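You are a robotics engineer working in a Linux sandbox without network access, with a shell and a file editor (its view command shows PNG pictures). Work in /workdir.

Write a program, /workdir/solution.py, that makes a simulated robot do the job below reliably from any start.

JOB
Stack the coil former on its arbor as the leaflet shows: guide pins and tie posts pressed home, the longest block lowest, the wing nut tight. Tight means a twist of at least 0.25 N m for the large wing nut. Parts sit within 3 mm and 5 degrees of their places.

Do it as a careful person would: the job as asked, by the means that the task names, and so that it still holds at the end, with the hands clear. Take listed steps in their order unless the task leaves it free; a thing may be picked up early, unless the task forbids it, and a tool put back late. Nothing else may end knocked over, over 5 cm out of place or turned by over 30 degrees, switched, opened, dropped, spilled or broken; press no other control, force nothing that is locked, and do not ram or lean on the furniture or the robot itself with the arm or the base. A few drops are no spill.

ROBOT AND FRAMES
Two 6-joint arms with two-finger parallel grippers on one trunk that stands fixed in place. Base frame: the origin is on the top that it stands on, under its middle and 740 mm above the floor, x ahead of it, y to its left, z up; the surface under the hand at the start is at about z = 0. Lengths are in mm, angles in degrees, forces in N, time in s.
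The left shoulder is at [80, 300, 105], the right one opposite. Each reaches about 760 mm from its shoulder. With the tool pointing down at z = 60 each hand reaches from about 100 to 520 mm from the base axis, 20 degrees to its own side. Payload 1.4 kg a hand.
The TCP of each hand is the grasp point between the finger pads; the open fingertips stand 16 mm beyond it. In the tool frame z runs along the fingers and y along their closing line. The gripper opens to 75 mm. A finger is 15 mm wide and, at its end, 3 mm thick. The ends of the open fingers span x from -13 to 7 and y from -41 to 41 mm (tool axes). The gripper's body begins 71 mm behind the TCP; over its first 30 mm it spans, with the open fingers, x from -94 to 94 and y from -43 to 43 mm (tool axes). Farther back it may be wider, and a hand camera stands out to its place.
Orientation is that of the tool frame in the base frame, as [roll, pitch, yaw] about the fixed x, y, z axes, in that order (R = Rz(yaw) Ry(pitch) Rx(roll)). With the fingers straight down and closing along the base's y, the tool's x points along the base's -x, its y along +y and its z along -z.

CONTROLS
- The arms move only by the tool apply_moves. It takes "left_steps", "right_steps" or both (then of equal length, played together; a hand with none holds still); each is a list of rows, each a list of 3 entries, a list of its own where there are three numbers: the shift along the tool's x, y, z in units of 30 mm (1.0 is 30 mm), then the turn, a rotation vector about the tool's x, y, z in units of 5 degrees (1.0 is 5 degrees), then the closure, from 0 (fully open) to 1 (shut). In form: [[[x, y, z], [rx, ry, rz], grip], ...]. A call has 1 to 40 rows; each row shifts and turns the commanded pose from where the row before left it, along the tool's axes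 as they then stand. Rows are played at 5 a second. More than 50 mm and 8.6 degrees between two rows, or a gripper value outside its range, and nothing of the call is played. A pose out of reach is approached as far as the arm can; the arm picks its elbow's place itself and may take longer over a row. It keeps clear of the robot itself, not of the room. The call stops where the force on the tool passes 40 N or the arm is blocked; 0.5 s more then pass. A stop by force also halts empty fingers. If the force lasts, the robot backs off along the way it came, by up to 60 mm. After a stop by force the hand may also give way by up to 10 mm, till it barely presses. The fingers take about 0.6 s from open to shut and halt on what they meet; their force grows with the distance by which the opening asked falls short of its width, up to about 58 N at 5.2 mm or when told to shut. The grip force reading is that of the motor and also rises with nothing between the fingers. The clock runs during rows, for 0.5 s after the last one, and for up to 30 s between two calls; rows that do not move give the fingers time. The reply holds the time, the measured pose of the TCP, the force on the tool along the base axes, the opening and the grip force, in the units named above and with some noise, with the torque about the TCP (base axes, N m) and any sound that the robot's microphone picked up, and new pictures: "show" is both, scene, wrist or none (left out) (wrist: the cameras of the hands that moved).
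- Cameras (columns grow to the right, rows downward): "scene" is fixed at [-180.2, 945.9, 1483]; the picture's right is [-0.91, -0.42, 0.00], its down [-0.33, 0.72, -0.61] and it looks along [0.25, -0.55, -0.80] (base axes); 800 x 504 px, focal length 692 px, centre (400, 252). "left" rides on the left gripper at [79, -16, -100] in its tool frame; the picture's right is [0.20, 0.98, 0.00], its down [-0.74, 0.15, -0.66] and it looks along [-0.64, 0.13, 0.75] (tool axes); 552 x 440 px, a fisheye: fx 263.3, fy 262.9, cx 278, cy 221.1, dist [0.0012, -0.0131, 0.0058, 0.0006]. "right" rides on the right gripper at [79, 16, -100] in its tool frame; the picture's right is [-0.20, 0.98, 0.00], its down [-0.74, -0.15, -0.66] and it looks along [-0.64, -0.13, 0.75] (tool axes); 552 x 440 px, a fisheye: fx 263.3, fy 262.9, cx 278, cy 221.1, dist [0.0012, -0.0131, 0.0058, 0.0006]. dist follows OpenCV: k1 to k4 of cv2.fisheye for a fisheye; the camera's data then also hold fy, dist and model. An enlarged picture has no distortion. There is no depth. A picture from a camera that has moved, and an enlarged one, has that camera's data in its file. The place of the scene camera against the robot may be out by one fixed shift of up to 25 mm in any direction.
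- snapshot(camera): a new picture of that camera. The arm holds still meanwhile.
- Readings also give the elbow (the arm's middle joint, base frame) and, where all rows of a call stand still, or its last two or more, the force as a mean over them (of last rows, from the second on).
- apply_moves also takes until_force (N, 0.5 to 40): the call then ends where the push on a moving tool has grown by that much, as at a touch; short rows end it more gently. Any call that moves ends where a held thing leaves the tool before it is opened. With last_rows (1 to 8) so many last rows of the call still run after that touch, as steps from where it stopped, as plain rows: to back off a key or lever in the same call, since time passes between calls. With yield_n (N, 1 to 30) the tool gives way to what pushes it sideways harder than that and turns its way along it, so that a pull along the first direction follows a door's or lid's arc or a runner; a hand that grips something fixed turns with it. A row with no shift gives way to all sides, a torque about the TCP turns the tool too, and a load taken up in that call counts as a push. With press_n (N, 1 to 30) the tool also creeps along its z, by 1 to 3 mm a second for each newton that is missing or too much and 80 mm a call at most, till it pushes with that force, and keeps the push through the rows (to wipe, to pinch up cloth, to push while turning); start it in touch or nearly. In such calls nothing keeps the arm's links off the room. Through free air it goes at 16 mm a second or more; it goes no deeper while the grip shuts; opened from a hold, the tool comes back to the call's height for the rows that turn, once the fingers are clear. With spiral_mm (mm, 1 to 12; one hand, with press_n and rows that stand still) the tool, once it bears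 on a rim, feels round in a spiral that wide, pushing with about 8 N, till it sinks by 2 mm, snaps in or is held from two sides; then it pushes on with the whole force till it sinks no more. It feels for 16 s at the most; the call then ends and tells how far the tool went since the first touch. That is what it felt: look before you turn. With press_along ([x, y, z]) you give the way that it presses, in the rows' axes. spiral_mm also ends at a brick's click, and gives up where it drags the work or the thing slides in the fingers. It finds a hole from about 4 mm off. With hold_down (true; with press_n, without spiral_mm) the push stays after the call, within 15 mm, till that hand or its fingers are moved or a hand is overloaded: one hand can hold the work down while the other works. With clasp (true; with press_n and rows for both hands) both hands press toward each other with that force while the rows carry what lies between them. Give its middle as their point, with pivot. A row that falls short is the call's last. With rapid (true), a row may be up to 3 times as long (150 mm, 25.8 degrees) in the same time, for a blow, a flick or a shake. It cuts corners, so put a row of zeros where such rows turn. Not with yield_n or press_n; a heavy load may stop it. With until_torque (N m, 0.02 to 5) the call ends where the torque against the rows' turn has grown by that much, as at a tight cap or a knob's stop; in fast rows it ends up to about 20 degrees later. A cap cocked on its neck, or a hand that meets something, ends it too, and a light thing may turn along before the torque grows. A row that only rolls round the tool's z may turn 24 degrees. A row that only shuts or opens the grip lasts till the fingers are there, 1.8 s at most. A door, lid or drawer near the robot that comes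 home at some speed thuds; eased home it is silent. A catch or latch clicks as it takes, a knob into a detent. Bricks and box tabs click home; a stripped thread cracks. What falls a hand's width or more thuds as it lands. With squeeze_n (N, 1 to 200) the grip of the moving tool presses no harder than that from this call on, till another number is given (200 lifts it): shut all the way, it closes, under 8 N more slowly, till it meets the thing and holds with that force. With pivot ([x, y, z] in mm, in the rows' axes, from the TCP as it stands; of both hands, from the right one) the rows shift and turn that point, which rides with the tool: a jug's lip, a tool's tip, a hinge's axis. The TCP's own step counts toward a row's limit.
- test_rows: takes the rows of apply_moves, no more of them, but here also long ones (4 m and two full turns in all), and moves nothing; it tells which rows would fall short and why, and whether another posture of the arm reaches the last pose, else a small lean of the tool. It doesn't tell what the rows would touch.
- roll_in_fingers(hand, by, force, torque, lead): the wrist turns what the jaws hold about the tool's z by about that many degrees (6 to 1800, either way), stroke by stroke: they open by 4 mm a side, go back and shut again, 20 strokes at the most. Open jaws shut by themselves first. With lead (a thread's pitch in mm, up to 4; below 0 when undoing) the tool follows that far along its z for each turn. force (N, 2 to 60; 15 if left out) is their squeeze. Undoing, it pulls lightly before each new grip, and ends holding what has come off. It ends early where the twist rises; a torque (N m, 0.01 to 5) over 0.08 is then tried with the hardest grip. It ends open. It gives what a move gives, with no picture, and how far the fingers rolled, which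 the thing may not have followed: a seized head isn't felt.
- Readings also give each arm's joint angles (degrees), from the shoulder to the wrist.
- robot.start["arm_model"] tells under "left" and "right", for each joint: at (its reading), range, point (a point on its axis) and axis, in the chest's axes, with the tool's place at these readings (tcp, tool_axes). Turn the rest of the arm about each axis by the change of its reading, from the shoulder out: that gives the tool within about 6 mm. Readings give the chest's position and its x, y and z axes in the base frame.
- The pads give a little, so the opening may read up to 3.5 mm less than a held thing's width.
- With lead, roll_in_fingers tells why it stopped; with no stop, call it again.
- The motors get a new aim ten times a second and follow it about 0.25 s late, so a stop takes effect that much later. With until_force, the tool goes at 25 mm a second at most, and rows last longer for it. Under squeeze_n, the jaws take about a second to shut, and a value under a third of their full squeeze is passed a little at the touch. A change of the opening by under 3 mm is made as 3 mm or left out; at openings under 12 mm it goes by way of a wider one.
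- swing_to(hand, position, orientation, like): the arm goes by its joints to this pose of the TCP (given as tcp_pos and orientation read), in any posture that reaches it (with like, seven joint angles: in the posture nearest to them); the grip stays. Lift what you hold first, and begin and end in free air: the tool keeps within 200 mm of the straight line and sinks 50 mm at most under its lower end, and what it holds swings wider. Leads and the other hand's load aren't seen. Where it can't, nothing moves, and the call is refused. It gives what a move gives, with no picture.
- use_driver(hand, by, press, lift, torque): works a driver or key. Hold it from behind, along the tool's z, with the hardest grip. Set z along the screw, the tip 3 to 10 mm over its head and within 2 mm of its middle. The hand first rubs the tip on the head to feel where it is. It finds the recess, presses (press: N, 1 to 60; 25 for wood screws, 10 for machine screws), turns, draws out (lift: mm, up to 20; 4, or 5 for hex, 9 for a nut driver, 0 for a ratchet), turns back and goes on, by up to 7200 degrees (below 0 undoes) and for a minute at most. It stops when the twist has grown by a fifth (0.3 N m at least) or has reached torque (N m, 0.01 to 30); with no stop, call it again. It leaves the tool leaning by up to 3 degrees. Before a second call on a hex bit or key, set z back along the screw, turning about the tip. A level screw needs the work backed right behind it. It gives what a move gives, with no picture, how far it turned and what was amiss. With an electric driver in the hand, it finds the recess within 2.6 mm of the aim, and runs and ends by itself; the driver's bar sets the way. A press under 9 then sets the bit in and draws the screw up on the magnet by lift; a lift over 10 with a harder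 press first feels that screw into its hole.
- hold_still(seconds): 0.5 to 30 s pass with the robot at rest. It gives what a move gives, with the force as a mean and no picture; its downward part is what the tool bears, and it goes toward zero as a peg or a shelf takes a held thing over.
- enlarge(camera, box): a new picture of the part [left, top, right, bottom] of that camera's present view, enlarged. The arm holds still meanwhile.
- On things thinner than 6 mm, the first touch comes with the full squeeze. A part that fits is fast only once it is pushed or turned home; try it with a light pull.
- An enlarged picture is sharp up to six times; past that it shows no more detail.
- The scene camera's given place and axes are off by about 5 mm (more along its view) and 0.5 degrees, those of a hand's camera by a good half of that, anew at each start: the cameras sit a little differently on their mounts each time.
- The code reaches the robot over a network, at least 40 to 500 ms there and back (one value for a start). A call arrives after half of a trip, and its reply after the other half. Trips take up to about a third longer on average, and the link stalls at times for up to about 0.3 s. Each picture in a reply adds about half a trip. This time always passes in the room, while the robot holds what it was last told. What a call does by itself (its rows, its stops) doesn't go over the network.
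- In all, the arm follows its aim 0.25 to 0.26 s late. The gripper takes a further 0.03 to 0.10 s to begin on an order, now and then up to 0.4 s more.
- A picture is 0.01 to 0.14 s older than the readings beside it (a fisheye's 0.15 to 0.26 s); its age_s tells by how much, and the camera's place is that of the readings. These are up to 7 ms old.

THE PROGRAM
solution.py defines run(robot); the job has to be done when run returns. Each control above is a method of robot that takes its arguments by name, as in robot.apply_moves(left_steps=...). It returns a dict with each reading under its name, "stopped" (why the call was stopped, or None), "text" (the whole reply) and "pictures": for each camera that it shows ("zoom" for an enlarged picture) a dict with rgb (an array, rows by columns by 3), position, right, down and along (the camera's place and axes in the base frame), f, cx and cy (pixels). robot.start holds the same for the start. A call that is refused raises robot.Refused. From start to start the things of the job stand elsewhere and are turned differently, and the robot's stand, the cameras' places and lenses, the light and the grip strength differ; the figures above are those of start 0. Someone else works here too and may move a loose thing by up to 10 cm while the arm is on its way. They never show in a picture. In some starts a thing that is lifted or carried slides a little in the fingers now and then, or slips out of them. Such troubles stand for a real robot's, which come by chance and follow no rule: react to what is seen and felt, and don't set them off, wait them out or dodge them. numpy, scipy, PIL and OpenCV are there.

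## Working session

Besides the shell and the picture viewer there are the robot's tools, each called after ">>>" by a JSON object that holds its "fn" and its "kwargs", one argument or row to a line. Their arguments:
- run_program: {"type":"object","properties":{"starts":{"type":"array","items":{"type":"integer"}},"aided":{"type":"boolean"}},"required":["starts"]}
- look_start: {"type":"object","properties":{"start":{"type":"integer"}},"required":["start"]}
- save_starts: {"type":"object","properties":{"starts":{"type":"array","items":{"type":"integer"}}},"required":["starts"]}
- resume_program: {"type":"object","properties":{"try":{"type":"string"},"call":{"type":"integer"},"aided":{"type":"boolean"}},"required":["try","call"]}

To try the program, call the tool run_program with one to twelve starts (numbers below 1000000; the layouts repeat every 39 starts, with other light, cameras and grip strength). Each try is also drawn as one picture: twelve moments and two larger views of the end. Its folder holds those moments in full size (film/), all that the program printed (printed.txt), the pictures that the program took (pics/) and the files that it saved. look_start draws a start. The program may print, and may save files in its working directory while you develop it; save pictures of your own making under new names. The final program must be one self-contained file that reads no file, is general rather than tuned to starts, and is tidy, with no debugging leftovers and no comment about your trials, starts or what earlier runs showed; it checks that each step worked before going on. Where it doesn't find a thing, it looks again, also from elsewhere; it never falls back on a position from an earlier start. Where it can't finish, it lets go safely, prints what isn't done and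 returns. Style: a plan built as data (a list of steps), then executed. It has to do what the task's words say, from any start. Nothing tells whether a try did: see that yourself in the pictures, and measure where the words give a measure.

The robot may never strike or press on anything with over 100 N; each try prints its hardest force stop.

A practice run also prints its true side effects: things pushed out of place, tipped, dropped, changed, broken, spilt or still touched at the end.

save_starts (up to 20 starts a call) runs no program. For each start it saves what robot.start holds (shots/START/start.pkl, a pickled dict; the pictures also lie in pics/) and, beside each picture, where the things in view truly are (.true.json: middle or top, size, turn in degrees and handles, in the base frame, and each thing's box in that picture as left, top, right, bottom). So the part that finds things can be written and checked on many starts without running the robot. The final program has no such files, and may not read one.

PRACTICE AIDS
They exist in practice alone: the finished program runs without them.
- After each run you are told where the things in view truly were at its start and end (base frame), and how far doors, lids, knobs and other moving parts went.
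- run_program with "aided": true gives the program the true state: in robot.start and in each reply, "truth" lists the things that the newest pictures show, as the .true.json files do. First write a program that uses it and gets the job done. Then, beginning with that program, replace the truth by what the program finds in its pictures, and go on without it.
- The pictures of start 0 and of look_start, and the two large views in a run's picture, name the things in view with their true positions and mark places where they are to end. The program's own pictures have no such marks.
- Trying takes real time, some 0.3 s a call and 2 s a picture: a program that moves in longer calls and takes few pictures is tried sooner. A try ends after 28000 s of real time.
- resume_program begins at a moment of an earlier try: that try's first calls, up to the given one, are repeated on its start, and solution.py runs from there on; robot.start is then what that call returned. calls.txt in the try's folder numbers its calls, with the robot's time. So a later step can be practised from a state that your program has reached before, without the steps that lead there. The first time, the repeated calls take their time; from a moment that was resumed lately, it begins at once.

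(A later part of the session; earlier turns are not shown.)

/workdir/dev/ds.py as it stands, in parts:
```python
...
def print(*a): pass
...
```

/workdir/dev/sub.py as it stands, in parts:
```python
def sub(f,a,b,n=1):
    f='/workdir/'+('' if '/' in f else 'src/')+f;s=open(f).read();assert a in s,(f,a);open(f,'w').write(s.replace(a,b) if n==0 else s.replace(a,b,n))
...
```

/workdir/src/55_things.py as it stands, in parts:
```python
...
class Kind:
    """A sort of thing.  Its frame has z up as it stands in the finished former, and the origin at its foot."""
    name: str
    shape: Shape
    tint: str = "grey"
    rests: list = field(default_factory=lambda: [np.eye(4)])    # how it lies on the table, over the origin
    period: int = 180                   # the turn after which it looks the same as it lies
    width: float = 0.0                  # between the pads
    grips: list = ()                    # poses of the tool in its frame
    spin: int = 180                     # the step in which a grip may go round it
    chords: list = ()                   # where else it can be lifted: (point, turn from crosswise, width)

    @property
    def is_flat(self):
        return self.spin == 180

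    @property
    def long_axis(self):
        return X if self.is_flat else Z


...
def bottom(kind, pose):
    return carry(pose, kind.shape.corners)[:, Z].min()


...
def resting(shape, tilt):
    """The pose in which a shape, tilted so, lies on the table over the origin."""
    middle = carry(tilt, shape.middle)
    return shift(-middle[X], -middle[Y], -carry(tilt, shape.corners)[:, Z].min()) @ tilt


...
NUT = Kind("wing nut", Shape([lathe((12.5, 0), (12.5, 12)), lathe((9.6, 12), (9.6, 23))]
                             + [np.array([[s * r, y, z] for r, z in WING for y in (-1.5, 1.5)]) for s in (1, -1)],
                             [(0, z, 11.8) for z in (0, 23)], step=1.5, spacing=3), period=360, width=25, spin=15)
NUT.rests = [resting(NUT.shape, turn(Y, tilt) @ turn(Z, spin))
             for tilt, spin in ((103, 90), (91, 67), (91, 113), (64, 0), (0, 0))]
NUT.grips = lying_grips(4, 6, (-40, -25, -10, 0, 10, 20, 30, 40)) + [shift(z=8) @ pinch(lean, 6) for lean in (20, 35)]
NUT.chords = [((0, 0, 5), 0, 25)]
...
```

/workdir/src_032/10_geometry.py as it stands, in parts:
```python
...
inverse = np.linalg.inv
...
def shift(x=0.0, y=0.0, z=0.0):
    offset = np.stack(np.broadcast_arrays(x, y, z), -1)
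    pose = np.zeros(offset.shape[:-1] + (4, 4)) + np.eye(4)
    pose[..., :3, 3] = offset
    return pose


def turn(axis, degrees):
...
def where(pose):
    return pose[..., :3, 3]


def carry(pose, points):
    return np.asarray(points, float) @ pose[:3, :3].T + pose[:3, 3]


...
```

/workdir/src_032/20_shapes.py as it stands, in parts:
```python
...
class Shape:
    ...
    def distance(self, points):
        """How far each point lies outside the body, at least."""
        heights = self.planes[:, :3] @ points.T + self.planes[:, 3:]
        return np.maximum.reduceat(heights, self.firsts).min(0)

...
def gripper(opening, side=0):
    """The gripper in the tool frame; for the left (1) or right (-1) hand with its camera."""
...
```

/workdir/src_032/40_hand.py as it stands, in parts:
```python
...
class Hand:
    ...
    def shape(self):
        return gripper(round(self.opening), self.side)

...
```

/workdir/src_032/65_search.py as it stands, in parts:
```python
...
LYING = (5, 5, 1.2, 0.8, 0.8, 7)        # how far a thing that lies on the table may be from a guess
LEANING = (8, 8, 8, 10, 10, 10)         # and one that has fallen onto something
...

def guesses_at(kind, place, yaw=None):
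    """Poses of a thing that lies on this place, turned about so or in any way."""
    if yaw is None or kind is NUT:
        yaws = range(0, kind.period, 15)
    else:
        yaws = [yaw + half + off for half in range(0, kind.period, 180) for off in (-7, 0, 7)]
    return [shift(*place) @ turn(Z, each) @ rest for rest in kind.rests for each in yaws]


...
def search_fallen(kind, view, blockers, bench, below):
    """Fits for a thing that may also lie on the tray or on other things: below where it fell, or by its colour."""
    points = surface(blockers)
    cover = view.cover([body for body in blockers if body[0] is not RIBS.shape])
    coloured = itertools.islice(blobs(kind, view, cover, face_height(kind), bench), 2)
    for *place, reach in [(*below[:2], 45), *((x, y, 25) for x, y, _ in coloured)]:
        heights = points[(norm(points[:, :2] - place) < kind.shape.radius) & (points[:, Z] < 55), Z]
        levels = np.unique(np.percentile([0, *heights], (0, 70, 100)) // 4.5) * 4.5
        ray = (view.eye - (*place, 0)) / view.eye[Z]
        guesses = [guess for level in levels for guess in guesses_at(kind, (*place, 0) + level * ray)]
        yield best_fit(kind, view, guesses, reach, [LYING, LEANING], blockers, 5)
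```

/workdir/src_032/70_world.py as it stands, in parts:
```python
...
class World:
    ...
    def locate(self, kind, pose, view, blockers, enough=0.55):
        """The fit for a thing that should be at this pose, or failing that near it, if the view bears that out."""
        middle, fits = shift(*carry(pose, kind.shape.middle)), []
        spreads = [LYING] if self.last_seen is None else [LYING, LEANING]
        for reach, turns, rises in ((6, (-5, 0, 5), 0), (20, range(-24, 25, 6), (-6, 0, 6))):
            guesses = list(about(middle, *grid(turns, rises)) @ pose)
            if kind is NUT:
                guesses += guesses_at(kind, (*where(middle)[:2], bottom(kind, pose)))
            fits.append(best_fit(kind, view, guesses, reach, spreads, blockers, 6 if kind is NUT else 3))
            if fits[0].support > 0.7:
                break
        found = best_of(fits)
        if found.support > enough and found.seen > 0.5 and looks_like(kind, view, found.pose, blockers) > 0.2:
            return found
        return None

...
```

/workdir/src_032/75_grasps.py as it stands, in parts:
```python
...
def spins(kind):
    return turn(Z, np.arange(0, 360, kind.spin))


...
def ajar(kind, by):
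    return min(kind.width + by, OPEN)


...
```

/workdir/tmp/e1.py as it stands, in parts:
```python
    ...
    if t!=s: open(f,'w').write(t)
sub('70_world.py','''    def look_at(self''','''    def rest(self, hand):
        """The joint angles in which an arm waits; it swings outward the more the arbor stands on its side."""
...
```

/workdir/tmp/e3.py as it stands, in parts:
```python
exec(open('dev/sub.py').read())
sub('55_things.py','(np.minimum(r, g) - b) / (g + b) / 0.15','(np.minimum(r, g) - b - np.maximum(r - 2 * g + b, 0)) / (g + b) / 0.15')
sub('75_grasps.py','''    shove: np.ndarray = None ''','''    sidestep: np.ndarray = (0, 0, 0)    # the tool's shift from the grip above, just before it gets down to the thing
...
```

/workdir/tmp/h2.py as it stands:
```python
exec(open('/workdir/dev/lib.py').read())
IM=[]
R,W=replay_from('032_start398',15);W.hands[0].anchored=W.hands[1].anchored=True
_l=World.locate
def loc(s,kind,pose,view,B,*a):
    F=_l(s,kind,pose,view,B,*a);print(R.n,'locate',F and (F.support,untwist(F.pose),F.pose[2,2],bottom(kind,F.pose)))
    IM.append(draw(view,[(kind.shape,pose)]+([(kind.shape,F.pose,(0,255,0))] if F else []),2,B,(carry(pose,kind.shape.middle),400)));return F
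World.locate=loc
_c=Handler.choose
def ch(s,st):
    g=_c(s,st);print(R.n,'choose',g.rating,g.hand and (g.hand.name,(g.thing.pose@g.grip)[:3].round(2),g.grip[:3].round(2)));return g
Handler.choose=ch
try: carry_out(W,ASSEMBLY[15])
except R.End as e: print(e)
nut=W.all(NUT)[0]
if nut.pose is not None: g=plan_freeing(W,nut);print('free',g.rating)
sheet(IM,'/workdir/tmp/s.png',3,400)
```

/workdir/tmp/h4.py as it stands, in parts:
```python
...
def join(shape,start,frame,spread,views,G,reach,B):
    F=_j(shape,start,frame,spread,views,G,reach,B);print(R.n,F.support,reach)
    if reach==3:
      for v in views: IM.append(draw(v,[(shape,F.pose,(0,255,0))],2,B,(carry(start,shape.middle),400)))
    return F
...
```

```bash
cd /workdir; export OMP_NUM_THREADS=1; cat dev/sub.py; python - <<'E'
exec(open('dev/sub.py').read())
sub('55_things.py','''    chords: list = ()                   # where else it can be lifted: (point, turn from crosswise, width)
''','''    chords: list = ()                   # where else it can be lifted: (point, turn from crosswise, width)
    tumbles: list = ()                  # how else it may lie after a fall
''')
sub('55_things.py','''NUT.rests = [resting(NUT.shape, turn(Y, tilt) @ turn(Z, spin))
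             for tilt, spin in ((103, 90), (91, 67), (91, 113), (64, 0), (0, 0))]
''','''NUT.rests = [resting(NUT.shape, tilt) for tilt in turn(Y, (103, 91, 91, 0)) @ turn(Z, (90, 67, 113, 0))]
NUT.tumbles = [resting(NUT.shape, tilt) for tilt in turn(Y, (78, 68, 64, 68, 78)) @ turn(Z, (-45, -22, 0, 22, 45))]
''')
sub('65_search.py','''def guesses_at(kind, place, yaw=None):
    """Poses of a thing that lies on this place, turned about so or in any way."""''','''def guesses_at(kind, place, yaw=None, fallen=False):
    """Poses of a thing that lies on this place, turned about so or in any way."""''')
sub('65_search.py','''    return [shift(*place) @ turn(Z, each) @ rest for rest in kind.rests for each in yaws]
''','''    rests = [*kind.rests, *kind.tumbles] if fallen else kind.rests
    return [shift(*place) @ turn(Z, each) @ rest for rest in rests for each in yaws]
''')
sub('65_search.py','''guesses_at(kind, (*place, 0) + level * ray)]''','''guesses_at(kind, (*place, 0) + level * ray, fallen=True)]''')
sub('70_world.py','''        middle, fits = shift(*carry(pose, kind.shape.middle)), []
        spreads = [LYING] if self.last_seen is None else [LYING, LEANING]
''','''        middle, fits, fallen = shift(*carry(pose, kind.shape.middle)), [], self.last_seen is not None
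        spreads = [LYING, LEANING] if fallen else [LYING]
''')
sub('70_world.py','''guesses_at(kind, (*where(middle)[:2], bottom(kind, pose)))''','''guesses_at(kind, (*where(middle)[:2], bottom(kind, pose)), fallen=fallen)''')
E
grep -n "last_seen" src/*.py; sed -n 1,60p src/10_geometry.py; cat dev/lib.py | head -80; time python tmp/h2.py 2>&1 | tail -30
```

```text
def sub(f,a,b,n=1):
    f='/workdir/'+('' if '/' in f else 'src/')+f;s=open(f).read();assert a in s,(f,a);open(f,'w').write(s.replace(a,b) if n==0 else s.replace(a,b,n))
def block(f,a,b,new):
    f='/workdir/'+('' if '/' in f else 'src/')+f;s=open(f).read();i=s.index(a);j=s.index(b,i) if b else len(s);open(f,'w').write(s[:i]+new+s[j:])
src/70_world.py:23:        self.last_seen = None           # where a thing was that has been lost
src/70_world.py:161:        middle, fits, fallen = shift(*carry(pose, kind.shape.middle)), [], self.last_seen is not None
src/70_world.py:186:        fallen = self.last_seen is not None
src/70_world.py:190:            further = search_fallen(kind, view, self.blockers(), self.bench, self.last_seen)
src/70_world.py:259:                if self.lost(kind) and (kind is not PIN or self.last_seen is not None):
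src/70_world.py:267:        near = where(self.arbor.pose) if self.last_seen is None else self.last_seen
src/70_world.py:269:            radius = np.inf if self.last_seen is None else 100 if n else 150 * self.setbacks
src/80_handling.py:67:        self.last_seen = thing.middle
src/85_steps.py:191:        thing.pose, self.last_seen = None, target
src/85_steps.py:222:        if self.last_seen is not None and norm((self.last_seen - carry(self.arbor.pose, (step.x, 0, 0)))[:2]) < 30:
"""Stack the coil former on its arbor as the leaflet shows.

The hand cameras find every part by colour and fit its known shape to the edges in the picture.  Sightings of
the arbor correct the arms' readings as the work goes on.  Grips and paths are searched in a model of the table,
and each step of PLAN is checked by sight, sound or torque before the next begins.

Lengths are in mm, angles in degrees, forces in N.  A pose is a 4 x 4 matrix; most helpers take stacks of them.
"""
import contextlib
import functools
import itertools
import math
import re
from dataclasses import dataclass, field, replace

import cv2
import numpy as np
from scipy.sparse.csgraph import dijkstra
from scipy.spatial import ConvexHull
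from scipy.spatial.distance import cdist
from scipy.spatial.transform import Rotation

# ---------------------------------------------------------------------------------------------------- geometry

RAD = math.pi / 180
X, Y, Z = 0, 1, 2
inverse = np.linalg.inv


class Setback(Exception):
    """An attempt did not work; the message tells why."""


def norm(vectors):
    return np.linalg.norm(vectors, axis=-1)


def unit(vectors):
    return vectors / (norm(vectors)[..., None] + 1e-12)


def grid(*values):
    """All combinations of the values, as one flat array for each of them."""
    return [axis.ravel() for axis in np.meshgrid(*values, indexing="ij")]


def shift(x=0.0, y=0.0, z=0.0):
    offset = np.stack(np.broadcast_arrays(x, y, z), -1)
    pose = np.zeros(offset.shape[:-1] + (4, 4)) + np.eye(4)
    pose[..., :3, 3] = offset
    return pose


def turn(axis, degrees):
    angle = np.asarray(degrees, float) * RAD
    pose = np.zeros(angle.shape + (4, 4)) + np.eye(4)
    i, j = (axis + 1) % 3, (axis + 2) % 3
    pose[..., i, i] = pose[..., j, j] = np.cos(angle)
    pose[..., j, i], pose[..., i, j] = np.sin(angle), -np.sin(angle)
    return pose
"""load all src modules into one namespace"""
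import glob,sys,pickle,json,os,re,time
sys.path.insert(0,'/workdir/dev')
from sheet import sheet
for _f in sorted(glob.glob('/workdir/src/[0-9]*.py')):
    exec(compile(open(_f).read(),_f,'exec'))
if os.path.exists('/workdir/tmp/s.png'): os.remove('/workdir/tmp/s.png')
np.set_printoptions(precision=2,suppress=True,linewidth=200)
@functools.lru_cache(maxsize=4)
def load_log(run):
    L=pickle.load(open(f'/workdir/runs/{run}/log.pkl','rb'))
    files=sorted(glob.glob(f'/workdir/runs/{run}/pics/*.png'),key=lambda f:int(os.path.basename(f).split('_')[0]))
    for k,p in L[0][2]['pictures'].items(): p['file']=f'/workdir/runs/{run}/pics/000_{k}.png'
    files=[f for f in files if not os.path.basename(f).startswith('000_')]
    ps=[p for nm,a,r in L[1:] if not isinstance(r,str) for p in r['pictures'].values()]
    for p,f in zip(ps[::-1],files[::-1]): p['file']=f
    return L
def with_rgb(run,n,r):
    r=dict(r);r['pictures']={k:dict(p,rgb=cv2.imread(p['file'])[:,:,::-1].copy() if os.path.exists(p.get('file','')) else np.ones((440,552,3),np.uint8)) for k,p in r['pictures'].items()};return r
class Replay:
    class Refused(Exception): pass
    class End(BaseException): pass
    def __init__(s,run,until=None):
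        s.run=run;s.log=load_log(run);s.n=0;s.start=with_rgb(run,0,s.log[0][2]);s.until=until or len(s.log)-1;s.t=0
    def __getattr__(s,name):
        def call(**k):
            if s.n>=s.until: raise s.End('end of log')
            s.n+=1;nm,args,r=s.log[s.n]
            if nm!=name: raise s.End(f'call {s.n}: {name} but log has {nm}')
            if isinstance(r,str): raise s.Refused(r)
            s.t=r.get('t',s.t);return with_rgb(s.run,s.n,r)
        return call
def truths(run):
    out={}
    for nm,a,r in load_log(run):
        if isinstance(r,str): continue
        tr=r.get('truth') or []
        for l in (tr.values() if isinstance(tr,dict) else [tr]):
            for t in l:
                c=np.array(t['centre'])
                if not any(norm(c-np.array(o['centre']))<4 for o in out.setdefault(t['name'],[])): out[t['name']].append(t)
    return out
def survey_views(run):
    """Hands and views of a logged run (uncalibrated)"""
    R=Replay(run);H={n:Hand(R,n) for n in('left','right')};V=[]
    for n,(nm,a,r) in enumerate(R.log):
        if nm=='apply_moves' or nm=='swing_to':
            h=H[a['hand'] if nm=='swing_to' else 'left' if 'left_steps' in a else 'right']
            if nm=='swing_to': h.aim=backward(h.reading,h.side)
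            else:
                T=forward(h.aim,h.side)
                for s,w,g in a[h.name+'_steps']: T=T@twist(np.r_[np.array(s)*30,np.array(w)*5])
                h.aim=backward(T,h.side)
            if not isinstance(r,str): h.take(r)
        elif nm in('snapshot','enlarge'):
            V.append(View(H[a['camera']],list(with_rgb(run,n,r)['pictures'].values())[0]));V[-1].n=n
    return H,V
def draw(view,items,k=1,blockers=(),crop=None):
    """items: (shape,pose[,bgr])"""
    im=cv2.resize(view.picture['rgb'][:,:,::-1],None,fx=k,fy=k,interpolation=cv2.INTER_CUBIC)
    for it in items:
        for u in (view.expect(it[0],it[1],blockers)[1]+.5)*k-.5:
            cv2.circle(im,(int(u[0]*16),int(u[1]*16)),10 if k<2 else 14,it[2] if len(it)>2 else (255,0,255),-1,cv2.LINE_AA,4)
    if crop is not None:
        c=view.pixels(np.asarray(crop[0],float));im=cv2.getRectSubPix(im,(crop[1],crop[1]),tuple(float(x) for x in c*k))
    return im
def calibrated(st,run='011'):
    D=pickle.load(open(f'/workdir/tmp/cal_{st}.pkl','rb'));w=World(Replay(f'{run}_start{st}'));w.arbor.pose=D['arbor'];V=[]
    for h in w.hands: h.model.errors=D['errors'][h.name]
    for d in D['views']:
        h=w.hands[d['hand']=='right'];h.joints=d['joints'];V.append(View(h,d['picture']))
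    return w,V
def ray(view,px):
    p=view.picture;d=(np.array(px,float)-[p['cx'],p['cy']])/[p['f'],p.get('fy',p['f'])]
    if p.get('model')=='fisheye':
        r=norm(d);a=r
        for _ in range(8): a=r/np.polyval([*p['dist'][::-1],1],a*a)
        d=np.r_[d/r*np.sin(a),np.cos(a)]
    else: d=unit(np.r_[d,1])
    return view.pose[:3,:3]@d
480 choose 7.527247805392381 ('left', array([[  0.42,   0.84,   0.33, 205.34],
       [  0.88,  -0.47,   0.08, -70.4 ],
       [  0.22,   0.26,  -0.94,  22.66]]), array([[ 0.  ,  0.97,  0.26, -2.59],
       [-0.  ,  0.26, -0.97,  9.66],
       [-1.  ,  0.  ,  0.  ,  3.32]]))
483 locate (np.float64(0.6696428571428571), array([209.37, -69.25,  15.64, 100.23, -22.72, -19.09]), np.float64(-0.20919817356535605), np.float64(0.908166772952228))
Setback: the wing nut does not show well in the fingers.
Setback: the wing nut does not show well in the fingers.
Setback: the wing nut does not show well in the fingers.
Setback: the left arm was stopped: stopped in row 7 (left hand): the held thing left the tool; the commanded pose is now the measured one.
500 locate (np.float64(0.7206896551724138), array([ 214.43,  -28.31,   10.8 ,   61.09,   56.85, -119.4 ]), np.float64(0.4007448700249902), np.float64(-0.6561130427499524))
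500 choose 26.481334167184595 ('right', array([[ -0.5 ,  -0.87,   0.04, 213.55],
       [ -0.82,   0.49,   0.3 , -33.14],
       [ -0.28,   0.12,  -0.95,  24.5 ]]), array([[  0.62,   0.26,   0.74, -10.39],
       [  0.17,  -0.97,   0.2 ,  -2.78],
       [  0.77,  -0.  ,  -0.64,   9.81]]))
call 502: swing_to but log has apply_moves
free 22.68532785940078
real	0m24.965s
user	0m25.358s
sys	0m0.297s
```

View /workdir/tmp/s.png

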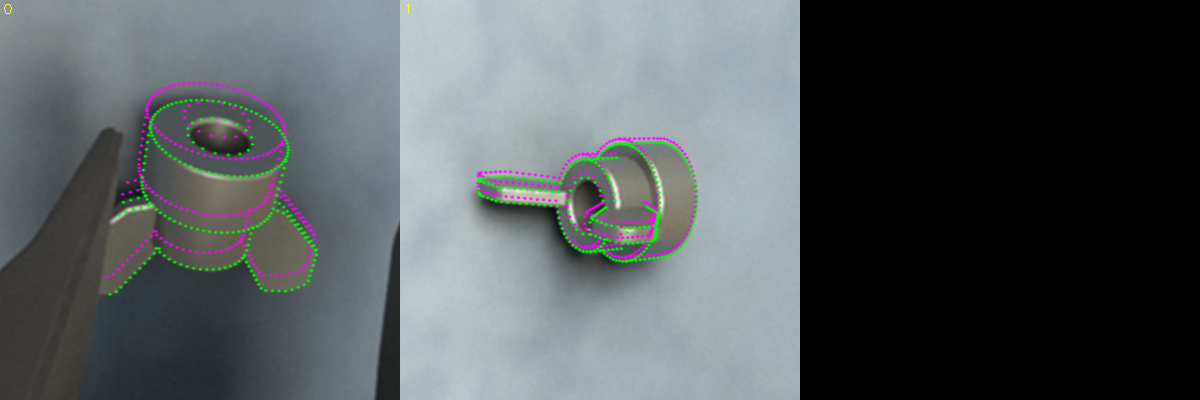

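```bash
cd /workdir; export OMP_NUM_THREADS=1; cat > tmp/g1.py <<'E'
exec(open('/workdir/dev/lib.py').read())
# clearance of nut grips at several openings
for gi,grip in enumerate(NUT.grips):
    grips=spins(NUT)@grip
    for ri,rest in enumerate(NUT.rests+NUT.tumbles[:3]):
        tools=rest@grips
        ok=(abs(tools[:,Z,Y])<0.3)&(tools[:,Z,Z]<-0.3)
        out=[]
        for n in np.where(ok)[0][:4]:
            out.append('%d:'%(n*15)+'/'.join('%.1f'%gripper(round(ajar(NUT,by))).distance(carry(inverse(grips[n]),NUT.shape.cloud)).min() for by in (14,4,0))+'(%.2f)'%tools[n,Z,Y])
        print(gi,ri,' '.join(out))
E
python tmp/g1.py; sed -n 1,200p src/20_shapes.py | sed -n 60,120p
```

```text
0 0 255:1.2/-1.5/-1.4(0.25) 270:-0.7/-1.5/-1.5(0.00) 285:1.2/-1.3/-1.4(-0.25)
0 1 285:1.2/-1.3/-1.4(0.14) 300:2.7/-0.1/-1.5(-0.12)
0 2 240:2.7/-0.1/-1.5(0.12) 255:1.2/-1.5/-1.4(-0.14)
0 3 
0 4 30:7.0/2.0/-0.0(0.25) 45:5.4/2.0/-0.0(-0.00) 60:2.7/-0.1/-1.5(-0.25)
0 5 15:7.0/2.0/-0.0(0.11) 30:7.0/2.0/-0.0(-0.13)
0 6 0:7.0/2.0/-0.0(-0.00) 15:7.0/2.0/-0.0(-0.23) 345:7.0/2.0/0.0(0.23)
1 0 255:4.4/2.0/-0.0(-0.25) 270:4.4/2.0/0.0(-0.00) 285:4.4/2.0/0.0(0.25)
1 1 285:4.4/2.0/0.0(-0.14) 300:4.9/2.0/-0.0(0.12)
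1 2 240:4.9/2.0/0.0(-0.12) 255:4.4/2.0/-0.0(0.14)
1 3 
1 4 30:7.0/2.0/-0.0(-0.25) 45:6.8/2.0/-0.0(-0.00) 60:4.9/2.0/-0.0(0.25)
1 5 15:7.0/2.0/0.0(-0.11) 30:7.0/2.0/-0.0(0.13)
1 6 0:7.0/2.0/0.0(0.00) 15:7.0/2.0/0.0(0.23) 345:7.0/2.0/0.0(-0.23)
2 0 255:3.4/0.9/-0.0(0.25) 270:3.2/0.5/-0.0(0.00) 285:3.7/0.9/-0.0(-0.25)
2 1 285:3.7/0.9/-0.0(0.14) 300:4.9/2.0/-0.0(-0.12)
2 2 240:4.9/2.0/0.0(0.12) 255:3.4/0.9/-0.0(-0.14)
2 3 
2 4 30:7.0/2.0/-0.0(0.25) 45:7.0/2.0/-0.0(-0.00) 60:4.9/2.0/-0.0(-0.25)
2 5 15:7.0/2.0/-0.0(0.11) 30:7.0/2.0/-0.0(-0.13)
2 6 0:7.0/2.0/-0.0(-0.00) 15:7.0/2.0/-0.0(-0.23) 345:7.0/2.0/-0.0(0.23)
3 0 255:4.3/2.0/-0.0(-0.25) 270:4.6/2.0/0.0(-0.00) 285:4.3/2.0/0.0(0.25)
3 1 285:4.3/2.0/0.0(-0.14) 300:4.6/2.0/0.0(0.12)
3 2 240:4.9/2.0/-0.0(-0.12) 255:4.3/2.0/-0.0(0.14)
3 3 
3 4 30:7.0/2.0/-0.0(-0.25) 45:5.4/2.0/0.0(-0.00) 60:4.6/2.0/0.0(0.25)
3 5 15:7.0/2.0/0.0(-0.11) 30:7.0/2.0/-0.0(0.13)
3 6 0:7.0/2.0/0.0(0.00) 15:7.0/2.0/0.0(0.23) 345:7.0/2.0/0.0(-0.23)
4 0 255:3.7/2.0/-0.0(0.25) 270:3.5/2.0/-0.0(0.00) 285:3.7/2.0/-0.0(-0.25)
4 1 285:3.7/2.0/-0.0(0.14) 300:4.9/2.0/-0.0(-0.12)
4 2 240:4.9/2.0/-0.0(0.12) 255:3.7/2.0/-0.0(-0.14)
4 3 
4 4 30:7.0/2.0/-0.0(0.25) 45:7.0/2.0/0.0(-0.00) 60:4.8/2.0/-0.0(-0.25)
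4 5 15:7.0/2.0/0.0(0.11) 30:7.0/2.0/-0.0(-0.13)
4 6 0:7.0/2.0/-0.0(-0.00) 15:7.0/2.0/0.0(-0.23) 345:7.0/2.0/-0.0(0.23)
5 0 255:3.7/0.9/-0.0(-0.25) 270:3.5/2.0/0.0(-0.00) 285:2.9/0.9/0.0(0.25)
5 1 285:2.9/0.9/0.0(-0.14) 300:2.7/0.3/-0.6(0.12)
5 2 240:2.5/0.3/-0.6(-0.12) 255:3.7/0.9/-0.0(0.14)
5 3 
5 4 30:5.7/1.7/-0.0(-0.25) 45:3.2/0.4/-0.1(-0.00) 60:2.7/0.3/-0.6(0.25)
5 5 15:7.0/2.0/0.0(-0.11) 30:5.7/1.7/-0.0(0.13)
5 6 0:7.0/2.0/0.0(0.00) 15:7.0/2.0/0.0(0.23) 345:7.0/2.0/0.0(-0.23)
6 0 255:3.8/2.0/-0.0(0.25) 270:3.9/2.0/-0.0(0.00) 285:3.8/2.0/-0.0(-0.25)
6 1 285:3.8/2.0/-0.0(0.14) 300:4.9/2.0/-0.0(-0.12)
6 2 240:4.9/2.0/0.0(0.12) 255:3.8/2.0/-0.0(-0.14)
6 3 
6 4 30:7.0/2.0/-0.0(0.25) 45:6.0/2.0/0.0(-0.00) 60:4.9/2.0/-0.0(-0.25)
6 5 15:7.0/2.0/0.0(0.11) 30:7.0/2.0/-0.0(-0.13)
6 6 0:7.0/2.0/-0.0(-0.00) 15:7.0/2.0/0.0(-0.23) 345:7.0/2.0/-0.0(0.23)
7 0 255:1.6/-0.6/-1.2(-0.25) 270:3.5/1.0/0.0(-0.00) 285:2.0/-0.6/-1.2(0.25)
7 1 285:2.0/-0.6/-1.2(-0.14) 300:0.8/-0.8/-1.9(0.12)
7 2 240:0.8/-1.0/-1.9(-0.12) 255:1.6/-0.6/-1.2(0.14)
7 3 
7 4 30:5.7/0.7/-1.3(-0.25) 45:0.8/-1.6/-1.8(-0.00) 60:0.8/-0.8/-1.9(0.25)
7 5 15:7.0/2.0/0.0(-0.11) 30:5.7/0.7/-1.3(0.13)
7 6 0:7.0/2.0/0.0(0.00) 15:7.0/2.0/0.0(0.23) 345:7.0/2.0/0.0(-0.23)
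8 0 255:4.0/2.0/-0.0(0.25) 270:4.3/2.0/-0.0(0.00) 285:4.0/2.0/0.0(-0.25)
8 1 285:4.0/2.0/0.0(0.14) 300:4.8/2.0/-0.0(-0.12)
8 2 240:4.9/2.0/-0.0(0.12) 255:4.0/2.0/-0.0(-0.14)
8 3 
8 4 30:7.0/2.0/-0.0(0.25) 45:5.4/2.0/-0.0(-0.00) 60:4.8/2.0/-0.0(-0.25)
8 5 15:7.0/2.0/-0.0(0.11) 30:7.0/2.0/-0.0(-0.13)
8 6 0:7.0/2.0/-0.0(-0.00) 15:7.0/2.0/-0.0(-0.23) 345:7.0/2.0/-0.0(0.23)
9 0 255:0.1/-0.6/-1.7(-0.25) 270:2.1/0.4/-0.0(-0.00) 285:0.1/-1.3/-1.7(0.25)
9 1 285:0.1/-1.3/-1.7(-0.14) 300:-1.4/-2.3/-2.1(0.12)
9 2 240:-1.4/-2.5/-2.1(-0.12) 255:0.1/-0.6/-1.7(0.14)
9 3 
9 4 30:5.7/0.7/-1.3(-0.25) 45:0.8/-2.4/-2.5(-0.00) 60:-1.4/-2.3/-2.1(0.25)
9 5 15:7.0/2.0/0.0(-0.11) 30:5.7/0.7/-1.3(0.13)
9 6 0:7.0/2.0/0.0(0.00) 15:7.0/2.0/0.0(0.23) 345:7.0/2.0/0.0(-0.23)
10 0 255:3.7/2.0/-0.0(0.25) 270:4.1/2.0/-0.0(0.00) 285:3.7/2.0/0.0(-0.25)
10 1 285:3.7/2.0/0.0(0.14) 300:4.0/1.4/-0.0(-0.12)
10 2 240:4.0/1.4/0.0(0.12) 255:3.7/2.0/-0.0(-0.14)
10 3 0:7.0/2.0/-0.0(-0.00) 15:7.0/2.0/0.0(-0.00) 30:5.7/2.0/0.0(-0.00) 45:4.5/2.0/-0.0(-0.00)
10 4 30:5.7/2.0/0.0(0.25) 45:4.5/2.0/-0.0(-0.00) 60:4.0/1.4/-0.0(-0.25)
10 5 15:7.0/2.0/0.0(0.11) 30:5.7/2.0/0.0(-0.13)
10 6 0:7.0/2.0/-0.0(-0.00) 15:7.0/2.0/0.0(-0.23) 345:7.0/2.0/-0.0(0.23)
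11 0 255:-1.8/-1.3/-2.0(-0.25) 270:1.0/-0.9/-1.3(-0.00) 285:-1.7/-2.2/-1.9(0.25)
11 1 285:-1.7/-2.2/-1.9(-0.14) 300:-2.5/-2.7/-2.5(0.12)
11 2 240:-2.5/-2.5/-2.3(-0.12) 255:-1.8/-1.3/-2.0(0.14)
11 3 0:7.0/2.0/0.0(0.00) 15:7.0/2.0/0.0(0.00) 30:5.7/0.7/-1.3(0.00) 45:0.8/-2.5/-3.4(0.00)
11 4 30:5.7/0.7/-1.3(-0.25) 45:0.8/-2.5/-3.4(-0.00) 60:-2.5/-2.6/-2.4(0.25)
11 5 15:7.0/2.0/0.0(-0.11) 30:5.7/0.7/-1.3(0.13)
11 6 0:7.0/2.0/0.0(0.00) 15:7.0/2.0/0.0(0.23) 345:7.0/2.0/0.0(-0.23)
12 0 255:3.7/1.3/-0.0(0.25) 270:3.5/2.0/-0.0(0.00) 285:3.1/1.3/-0.0(-0.25)
12 1 285:3.1/1.3/-0.0(0.14) 300:2.6/0.6/-0.6(-0.12)
12 2 240:2.5/0.6/-0.6(0.12) 255:3.7/1.3/-0.0(-0.14)
12 3 0:7.0/2.0/-0.0(-0.00) 15:7.0/2.0/0.0(-0.00) 30:5.7/1.1/-0.0(-0.00) 45:2.4/0.4/-0.0(-0.00)
12 4 30:5.7/1.1/-0.0(0.25) 45:2.4/0.4/-0.0(-0.00) 60:2.6/0.6/-0.6(-0.25)
12 5 15:7.0/2.0/0.0(0.11) 30:5.7/1.1/-0.0(-0.13)
12 6 0:7.0/2.0/-0.0(-0.00) 15:7.0/2.0/0.0(-0.23) 345:7.0/2.0/-0.0(0.23)
13 0 255:-2.6/-2.1/-2.3(-0.25) 270:-0.7/-1.5/-1.5(-0.00) 285:-2.6/-2.6/-2.2(0.25)
13 1 285:-2.6/-2.6/-2.2(-0.14) 300:-2.1/-3.5/-2.7(0.12)
13 2 240:-2.1/-3.5/-2.6(-0.12) 255:-2.6/-2.1/-2.3(0.14)
13 3 0:7.0/2.0/0.0(0.00) 15:7.0/2.0/0.0(0.00) 30:5.7/0.7/-1.3(0.00) 45:0.8/-4.2/-4.1(0.00)
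13 4 30:5.7/0.7/-1.3(-0.25) 45:0.8/-4.2/-4.1(-0.00) 60:-2.1/-3.2/-2.7(0.25)
13 5 15:7.0/2.0/0.0(-0.11) 30:5.7/0.7/-1.3(0.13)
13 6 0:7.0/2.0/0.0(0.00) 15:7.0/2.0/0.0(0.23) 345:7.0/2.0/0.0(-0.23)
14 0 255:2.9/0.2/-0.0(0.25) 270:3.5/2.0/-0.0(0.00) 285:2.0/0.2/-0.0(-0.25)
14 1 285:2.0/0.2/-0.0(0.14) 300:0.9/-0.8/-1.3(-0.12)
14 2 240:0.8/-0.4/-0.6(0.12) 255:2.9/0.2/-0.0(-0.14)
14 3 0:7.0/2.0/-0.0(-0.00) 15:7.0/2.0/0.0(-0.00) 30:5.7/0.7/-1.3(-0.00) 45:0.8/-1.7/-1.7(-0.00)
14 4 30:5.7/0.7/-1.3(0.25) 45:0.8/-1.7/-1.7(-0.00) 60:0.9/-0.8/-1.3(-0.25)
14 5 15:7.0/2.0/0.0(0.11) 30:5.7/0.7/-1.3(-0.13)
14 6 0:7.0/2.0/-0.0(-0.00) 15:7.0/2.0/0.0(-0.23) 345:7.0/2.0/0.0(0.23)
15 0 255:-4.0/-3.3/-2.7(-0.25) 270:-2.0/-2.1/-2.4(-0.00) 285:-4.0/-3.6/-2.6(0.25)
15 1 285:-4.0/-3.6/-2.6(-0.14) 300:-2.9/-4.3/-4.6(0.12)
15 2 240:-2.9/-4.6/-4.6(-0.12) 255:-4.0/-3.3/-2.7(0.14)
15 3 0:7.0/2.0/0.0(0.00) 15:7.0/2.0/0.0(0.00) 30:5.7/0.7/-1.3(0.00) 45:0.8/-4.2/-4.6(0.00)
15 4 30:5.7/0.7/-1.3(-0.25) 45:0.8/-4.2/-4.6(-0.00) 60:-2.9/-4.8/-4.5(0.25)
15 5 15:7.0/2.0/0.0(-0.11) 30:5.7/0.7/-1.3(0.13)
15 6 0:7.0/2.0/0.0(0.00) 15:7.0/2.0/0.0(0.23) 345:7.0/2.0/0.0(-0.23)
16 0 
16 1 285:-2.8/-2.8/-2.9(-0.14) 300:-2.9/-3.7/-3.9(0.12)
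16 2 240:-2.9/-3.7/-3.9(-0.12) 255:-2.8/-2.8/-2.7(0.14)
16 3 0:7.0/2.0/0.0(0.00) 15:7.0/2.0/-0.0(0.00) 30:5.7/2.0/0.0(0.00) 45:0.8/-2.1/-3.7(0.00)
16 4 30:5.7/2.0/0.0(-0.25) 45:0.8/-2.1/-3.7(-0.00) 60:-2.9/-3.9/-3.3(0.25)
16 5 15:7.0/2.0/-0.0(-0.11) 30:5.7/2.0/0.0(0.13)
16 6 0:7.0/2.0/0.0(0.00) 15:7.0/2.0/-0.0(0.23) 345:7.0/2.0/-0.0(-0.23)
17 0 255:-2.7/-2.7/-2.8(-0.25) 270:-2.7/-2.5/-2.9(-0.00) 285:-2.7/-2.7/-2.8(0.25)
17 1 285:-2.7/-2.7/-2.8(-0.14) 300:-2.9/-3.7/-3.3(0.12)
17 2 240:-2.9/-3.7/-3.3(-0.12) 255:-2.7/-2.7/-2.8(0.14)
17 3 0:7.0/2.0/0.0(0.00) 15:7.0/2.0/-0.0(0.00) 30:5.7/0.7/-1.3(0.00) 45:0.8/-4.2/-4.1(0.00)
17 4 30:5.7/0.7/-1.3(-0.25) 45:0.8/-4.2/-4.1(-0.00) 60:-2.9/-3.2/-3.3(0.25)
17 5 15:7.0/2.0/-0.0(-0.11) 30:5.7/0.7/-1.3(0.13)
17 6 0:7.0/2.0/0.0(0.00) 15:7.0/2.0/-0.0(0.23) 345:7.0/2.0/-0.0(-0.23)
        points = [self.corners, self.edges[:, 0]]
        random = np.random.default_rng(0)
        for hull in self.hulls:
            for a, b, c in hull.points[hull.simplices]:
                count = int(4 * norm(np.cross(b - a, c - a)) / self.spacing ** 2)
                points.append(random.dirichlet((1, 1, 1), count) @ [a, b, c])
        points = np.vstack(points)
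        return points[np.unique(np.floor(points / self.spacing), axis=0, return_index=True)[1]]

    def distance(self, points):
        """How far each point lies outside the body, at least."""
        heights = self.planes[:, :3] @ points.T + self.planes[:, 3:]
        return np.maximum.reduceat(heights, self.firsts).min(0)

    def hides(self, eye, points, grow=0.0):
        """Which points lie behind the body, grown by so much, as seen from the eye."""
        at_eye = (self.planes[:, :3] @ eye + self.planes[:, 3] - grow)[:, None]
        at_point = self.planes[:, :3] @ points.T + self.planes[:, 3:] - grow
        crossing = at_eye / (at_eye - at_point + 1e-9)
        enter = np.where(at_eye > 0, np.where(at_point > 0, 2, crossing), 0)
        leave = np.where((at_eye <= 0) & (at_point > 0), crossing, 1)
        return (np.maximum.reduceat(enter, self.firsts) < np.minimum.reduceat(leave, self.firsts)).any(0)

    def outline(self, eye):
        """The edge samples that face the eye: silhouettes, creases and rims of holes."""
        points, _, first, second = self.edges.swapaxes(0, 1)
        sight = unit(eye - points)
        facing = np.stack([(first * sight).sum(1), (second * sight).sum(1)])
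        bend = (first * second).sum(1)
        silhouette = (facing[0] > 0) != (facing[1] > 0)
        crease = (facing.min(0) > 0) & (bend < 0.85)
        rim = (facing[0] > 0.3) & (bend > 0.99999)
        edges = self.edges[silhouette | crease | rim]
        return edges[~self.hides(eye, edges[:, 0], -0.3)]


OPEN = 75.0
FINGER = [[(7, 16, 2.7), (-4, 16, 2.7), (-16.2, 2.2, 4), (-26.4, -13, 6), (8.6, -13, 6.7)],
          [(-26.4, -13, 6), (8.6, -13, 6.7), (-49, -45, 15), (9.2, -45, 19.3)],
          [(-49, -45, 15), (9.2, -45, 19.3), (9.5, -58, 25), (9.5, -71, 25), (-93, -71, 18), (-93, -56, 18)]]


def fingers(opening, count):
    """The outermost pieces of both fingers; FINGER gives each as (x, z, thickness) along its rim."""
    return [np.array([[x, side * (opening / 2 + out), z] for x, z, thick in rim for out in (0, thick)])
            for rim in FINGER[:count] for side in (1, -1)]


@functools.lru_cache(maxsize=None)
def gripper(opening, side=0):
    """The gripper in the tool frame; for the left (1) or right (-1) hand with its camera."""
    pieces = fingers(opening, 3) + [box((-95, 11), (-44, 44), (-94, -71)), box((-73, -11), (-31, 31), (-170, -94))]
    if side:
        pieces += [box((72, 104), (-16 * side - 15, -16 * side + 15), (-119, -86)),
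                   np.vstack([box((-11, -10), (-12, 12), (-134, -112)), box((80, 81), (-24, 24), (-124, -106))])]
    return Shape(pieces, step=8, spacing=10)
```

```bash
cd /workdir; cat src/40_hand.py; sed -n 150,259p src/50_vision.py
```

```text
# ------------------------------------------------------------------------------------------------------- hands

BRISK, TRAVEL, CARRY, SLOW, GENTLE = 80.0, 36.0, 26.0, 10.0, 6.5        # mm a row
WEIGHT = 0.6                                                            # of a part, roughly


def camera_pose(picture):
    pose = shift(*picture["position"])
    axes = np.column_stack([picture["right"], picture["down"], picture["along"]])
    pose[:3, :3] = Rotation.from_matrix(axes).as_matrix()
    return pose


def strides(poses):
    """The size of each step between poses, in mm; a degree counts as five."""
    steps = untwist(inverse(poses[:-1]) @ poses[1:])
    return np.maximum(norm(steps[:, :3]), 5 * norm(steps[:, 3:]))


class Hand:
    """One arm, steered joint by joint so that friction and softness can be allowed for."""

    def __init__(self, robot, name):
        self.robot, self.name, self.side = robot, name, 1 if name == "left" else -1
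        self.partner = None
        self.aim = None
        self.anchored = False                           # whether the aim is known to be the robot's commanded pose
        self.barred = []                                # postures on the way to which the arm was stopped
        self.snapped = False                            # whether its load has been heard to snap home
        self.take(robot.start)
        self.first_picture = robot.start["pictures"][name]
        self.model = ArmModel(self.side, inverse(self.reading) @ camera_pose(self.first_picture))
        self.extra_trail = np.zeros((2, 6))             # what this arm has been seen to trail by beyond the rule
        self.closure = 0.0
        self.grip_is_due = False                        # whether the closure has yet to be sent
        grey = self.first_picture["rgb"][350:430, 210:310].mean((0, 1))                 # the gripper's own body
        self.balance = np.float32(grey.mean() / grey)
        self.held = None                                # the thing in the fingers
        self.hold = None                                # its pose in the tool frame

    def take(self, reply):
        self.reading = shift(*reply[self.name + "_tcp_pos"])
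        self.reading[:3, :3] = Rotation.from_euler("xyz", reply[self.name + "_orientation"], degrees=True).as_matrix()
        self.opening = reply[self.name + "_grip_width"]
        self.force = np.array(reply.get(self.name + "_mean force", reply[self.name + "_ft_force"]))
        self.torque = np.array(reply[self.name + "_torque"])
        for sound in re.findall("snap|pop", reply.get("heard") or ""):
            self.snapped = sound == "snap"
        joints = backward(self.reading, self.side)
        if np.isnan(joints).any():
            joints = np.delete(reply[self.name + "_joint angles"], 2)
        if self.aim is None:
            self.aim = joints
        self.joints = joints - BACKLASH * np.clip((self.aim - joints) / (0.5 * FRICTION), -1, 1)

    @property
    def pose(self):
        return self.model.tool(self.joints)

    @property
    def load(self):
        """The pose of the thing in the fingers."""
        return self.pose @ self.hold

    @property
    def has_dropped(self):
        return self.held is not None and self.opening < self.held.kind.width - 4.5

    @property
    def shape(self):
        return gripper(round(self.opening), self.side)

    def anchor(self):
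        """Tell the arm to stay where it is; rows count from the commanded pose, and after this that is known."""
        pose = self.reading
        self.aim = backward(pose, self.side)
        angles = Rotation.from_matrix(pose[:3, :3]).as_euler("xyz", degrees=True)
        self.anchored = False
        with contextlib.suppress(self.robot.Refused):
            self.take(self.robot.swing_to(hand=self.name, position=where(pose).tolist(), orientation=angles.tolist()))
            self.anchored = True

    def call(self, control, **arguments):
        try:
            return getattr(self.robot, control)(**arguments)
        except self.robot.Refused as refusal:
            raise Setback(f"{control} was refused: {refusal}") from refusal

    def play(self, aims, rest=2, **options):
        """Send these joint aims as rows, after the grip if that is due, and then some rows of rest."""
        aims = np.vstack([self.aim, *aims])
        parts = np.ceil(strides(forward(aims, self.side)) / (123 if options.get("rapid") else 41)).clip(1).astype(int)
        aims = [a + (b - a) * (n + 1) / count for a, b, count in zip(aims, aims[1:], parts) for n in range(count)]
        aims = [self.aim] * self.grip_is_due + aims + aims[-1:] * rest
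        for first in range(0, len(aims), 40):
            poses = forward([self.aim] + aims[first:first + 40], self.side)
            steps = untwist(inverse(poses[:-1]) @ poses[1:])
            rows = [[(step[:3] / 30).tolist(), (step[3:] / 5).tolist(), self.closure] for step in steps]
            reply = self.call("apply_moves", **{self.name + "_steps": rows}, show="none", **options)
            self.aim, self.grip_is_due = aims[first + len(rows) - 1], False
            self.take(reply)
            short = re.search(r"out of reach\D*(\d+)", reply["text"])
            if reply["stopped"] or short:
                self.anchor()
                self.partner.anchor()                   # a stop resets the commanded pose of both arms
            if short:
                self.barred.append(aims[-1])
                if first + int(short[1]) > 2:
                    self.play(aims[first + int(short[1]) - 3::-1][:4], rest=0)          # back the way it came
            if reply["stopped"] or short:
                raise Setback(f"the {self.name} arm was stopped: {reply['stopped'] or 'out of reach'}")

    def follow(self, path, pace=TRAVEL, free=True, strain=0.0, **options):
        """Go through these joint angles, easing in and out.

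        Each joint is aimed past its place by what it trails, and by the strain where the tool is to push meanwhile.
        """
        path = np.vstack([self.joints, *path])
        path = np.vstack([np.linspace(a, b, 6)[:-1] for a, b in zip(path, path[1:])] + [path[-1]])
        length = np.concatenate([[0], np.cumsum(strides(forward(path, self.side)))]) + 1e-6 * np.arange(len(path))
        count = math.ceil(length[-1] / pace) + 2
        speed = np.minimum(np.minimum(np.arange(count) + 1, count - np.arange(count)), 3)
        marks = np.cumsum(speed) / speed.sum() * length[-1]
        places = np.column_stack([np.interp(marks, length, column) for column in path.T])
        aims, aim, reached, way = [], self.aim, self.joints, np.zeros(6)
        for place in places:
            moves = abs(place - reached) > np.where(way * (place - reached) > 0, 0, 0.1)
            way = np.where(moves, np.sign(place - reached), way)
            aim = np.where(moves, place + np.where(way > 0, *self.trail(place)), aim)
            reached = np.where(moves, place, reached)
            aims.append(aim + strain)
        self.play(aims, **options)
        if free:
            self.learn_trail(way * (abs(places[-1] - places[max(-4, -count)]) > 0.5))

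    def trail(self, joints):
        lift = (0, 0, WEIGHT if self.held else 0)
        return (trailing(joints, self.side) + self.extra_trail
                + deflection(joints, self.side, lift, where(forward(joints, self.side))))

    def learn_trail(self, way):
        misses = self.aim - self.joints - self.trail(self.joints)
        if abs(misses).min(0).max() > 3:
            self.barred.append(self.aim)
            self.anchor()
            raise Setback(f"the {self.name} arm did not get where it was sent")
        self.extra_trail += 0.15 * (way == [[1], [-1]]) * misses.clip(-0.4, 0.4)

    def relax(self):
        """Take the aims back toward the joints, till the arm would not spring anywhere if it came free."""
        for _ in range(4):
            upper, lower = self.trail(self.joints)
            strain = self.aim - self.joints
            if np.maximum(strain - upper, lower - strain).max() < 0.7:
                return
            self.ease_to(self.joints + strain.clip(0.6 * lower, 0.6 * upper))

    def ease_to(self, aim):
        self.play(np.linspace(self.aim, aim, 2 + int(abs(aim - self.aim).max() / 2.5))[1:], rest=1)

    def line(self, *poses, pace=SLOW, **options):
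        """Go straight from one pose of the tool to the next."""
        poses = np.array([self.pose, *poses])
        path = self.model.joints(np.vstack([between(a, b, np.linspace(0, 1, 2 + int(length / 15))[1:])
                                            for a, b, length in zip(poses, poses[1:], strides(poses))]))
        if leeway(path).min() < -3:
            raise Setback(f"the {self.name} arm cannot reach so far")
        self.follow(path.clip(LOWEST, HIGHEST), pace, **options)

    def push(self, pose, force, point):
        """Aim at a pose of the tool, and so far past it that it pushes there with this force at a point."""
        if strides(np.array([self.pose, pose]))[0] > 50:
            raise Setback(f"the {self.name} hand is not where it should push")
        aim = self.model.joints(pose) + deflection(self.joints, self.side, force, point)
        self.ease_to(aim.clip(LOWEST + 1, HIGHEST - 1))

    def prepare_grip(self, opening):
        """Have the fingers go to this opening as the next move begins."""
        closure = float(np.clip(1 - opening / OPEN, 0, 1))
        if closure != self.closure:
            if opening:
                self.relax()
            self.closure, self.opening, self.grip_is_due = closure, max(self.opening, opening), True

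    def grip(self, opening):
        self.prepare_grip(opening)
        self.play([self.aim], rest=1)

    def picture(self, zoom=None):
        if zoom is None:
            return self.call("snapshot", camera=self.name)["pictures"][self.name]
        return self.call("enlarge", camera=self.name, box=zoom)["pictures"]["zoom"]



def fit(shape, start, frame, spread, views, blockers=(), reaches=(6, 4, 3, 2, 2), guess=None):
    """Fit a shape to the edges in the views.

    It is expected at start, give or take the spread: shifts along and turns about the axes of the frame.
    The search begins at the guess.
    """
    back = inverse(frame)
    motion = np.zeros(6) if guess is None else untwist(back @ guess @ inverse(start) @ frame)
    placed = lambda: frame @ twist(motion) @ back @ start
    for reach in reaches:
        matches, supported, seen = [], [], []
        for view in views:
            points, pixels, normals, share = view.expect(shape, placed(), blockers)
            seen.append(share)
            if len(points) >= 8:
                offsets = view.nearest_edges(pixels, normals, reach)
                supported.append(np.mean((abs(offsets) < 1) & (view.agreement(pixels, normals)[0] > 0.25)))
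                found = np.isfinite(offsets)
                matches.append((view, points[found], normals[found], ((pixels * normals).sum(1) + offsets)[found]))
        if not matches:
            return Fit(start, 0.0, 0.0)
        for _ in range(3):
            rows, misses = [], []
            for view, points, normals, targets in matches:
                points = carry(placed(), points)
                probes = points + np.vstack([np.zeros(3), 0.01 * frame[:3, :3].T])[:, None]
                places = (view.pixels(probes) * normals).sum(-1)
                slopes = (places[1:] - places[0]).T / 0.01
                miss = targets - places[0]
                weight = 2 * min(1, 8 / math.sqrt(len(miss) + 1)) / np.hypot(1, miss / (0.2 * reach))
                levers = carry(back, points) - motion[:3]
                rows.append(weight[:, None] * np.hstack([slopes, np.cross(levers, slopes) * RAD]))
                misses.append(weight * miss)
            rows = np.vstack(rows)
            values = np.concatenate(misses) + rows @ motion
            motion = np.linalg.solve(rows.T @ rows + np.diag(1 / np.square(spread)), rows.T @ values)
    return Fit(placed(), np.mean(np.sqrt(supported)) ** 2, max(seen), rows, values - rows @ motion)


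def join(shape, start, frame, spread, views, guesses, reach, blockers):
    """Fit a shape in each view on its own, and weigh together the fits that agree best; a view may be left out."""
    prior, choices = np.diag(1 / np.square(spread)), []
    for view in views:
        loose = np.sqrt(np.square(spread) + view.doubt.diagonal())
        choices.append([(0.3, np.zeros((6, 6)), np.zeros(6))])
        for guess in align(shape, guesses, reach, [view], blockers)[:5]:
            found = fit(shape, start, frame, loose, [view], blockers, guess=guess)
            if found.support > 0.3:
                weight = found.rows.T @ found.rows
                choices[-1].append((0.3 + (found.support - 0.3) * min(1, 2.5 * found.seen),
                                    np.linalg.solve(np.eye(6) + weight @ view.doubt, weight),
                                    untwist(inverse(frame) @ found.pose @ inverse(start) @ frame)))
    joined = []
    for choice in itertools.product(*choices):
        supports, weights, motions = map(np.array, zip(*choice))
        motion = np.linalg.solve(prior + weights.sum(0), np.einsum("nij,nj->i", weights, motions))
        strain = np.einsum("ni,nij,nj", motions - motion, weights, motions - motion) + motion @ prior @ motion
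        joined.append(Fit(frame @ twist(motion) @ inverse(frame) @ start, supports.mean() - strain / 400, 1.0))
    return best_of(joined)


class Calibration:
    """Works out both arms' errors, and the arbor's place, from all sightings of the arbor and of the fingers."""

    NOISE = np.array([0.25] * 3 + [0.08] * 3)           # of a camera's pose, beyond what the arm's model explains

    def __init__(self, hands, arbor):
        self.hands, self.arbor = hands, arbor
        self.sightings = {hand: [] for hand in hands}

    def add(self, view, found, of_arbor=True):
        """Keep a fit that was made in the camera's frame."""
        basis, rows = np.linalg.qr(found.rows)
        damping = inverse(np.linalg.cholesky(np.eye(6) + (rows * self.NOISE ** 2) @ rows.T))
        self.sightings[view.hand].append((view.joints, of_arbor, inverse(found.pose) @ view.pose,
                                          damping @ rows, damping @ basis.T @ found.values))

    def misses(self, hand, errors, arbor):
        """For each set of errors and each sighting, how far they disagree."""
        joints, of_arbor, seen, rows, values = map(np.array, zip(*self.sightings[hand]))
        errors = errors[:, None]
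        expected = np.where(of_arbor[:, None, None], inverse(hand.model.camera(joints, errors)) @ arbor[:, None],
                            inverse(hand.model.lens(errors)))
        return (rows @ untwist(expected @ seen)[..., None])[..., 0] - values

    def solve(self, rounds):
        """Improve the errors, and with them the arbor's place."""
        size = len(ArmModel.SPREAD)
        probes = 1e-3 * np.vstack([np.zeros(size + 3), np.eye(size + 3)])
        level = lambda moves: shift(moves[..., 0], moves[..., 1]) @ self.arbor.pose @ turn(Z, moves[..., 2])
        spread = np.concatenate([ArmModel.SPREAD, ArmModel.SPREAD, [100.0] * 3])
        for _ in range(rounds):
            rows = [np.diag(1 / spread)]
            values = [-np.concatenate([hand.model.errors for hand in self.hands] + [np.zeros(3)]) / spread]
            for n, hand in enumerate(self.hands):
                if self.sightings[hand]:
                    misses = self.misses(hand, hand.model.errors + probes[:, :size], level(probes[:, size:]))
                    lengths = norm(misses[0])
                    misses /= np.hypot(1, lengths / max(4, 2 * np.median(lengths)))[:, None]
                    block = np.zeros((misses[0].size, len(spread)))
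                    block[:, np.r_[n * size:(n + 1) * size, -3:0]] = (misses[1:] - misses[0]).reshape(size + 3, -1).T
                    rows.append(block / 1e-3)
                    values.append(-misses[0].ravel())
            step = np.linalg.lstsq(np.vstack(rows), np.concatenate(values), rcond=None)[0]
            for n, hand in enumerate(self.hands):
                hand.model.errors = hand.model.errors + step[n * size:(n + 1) * size]
            self.arbor.pose = level(step[-3:])
```

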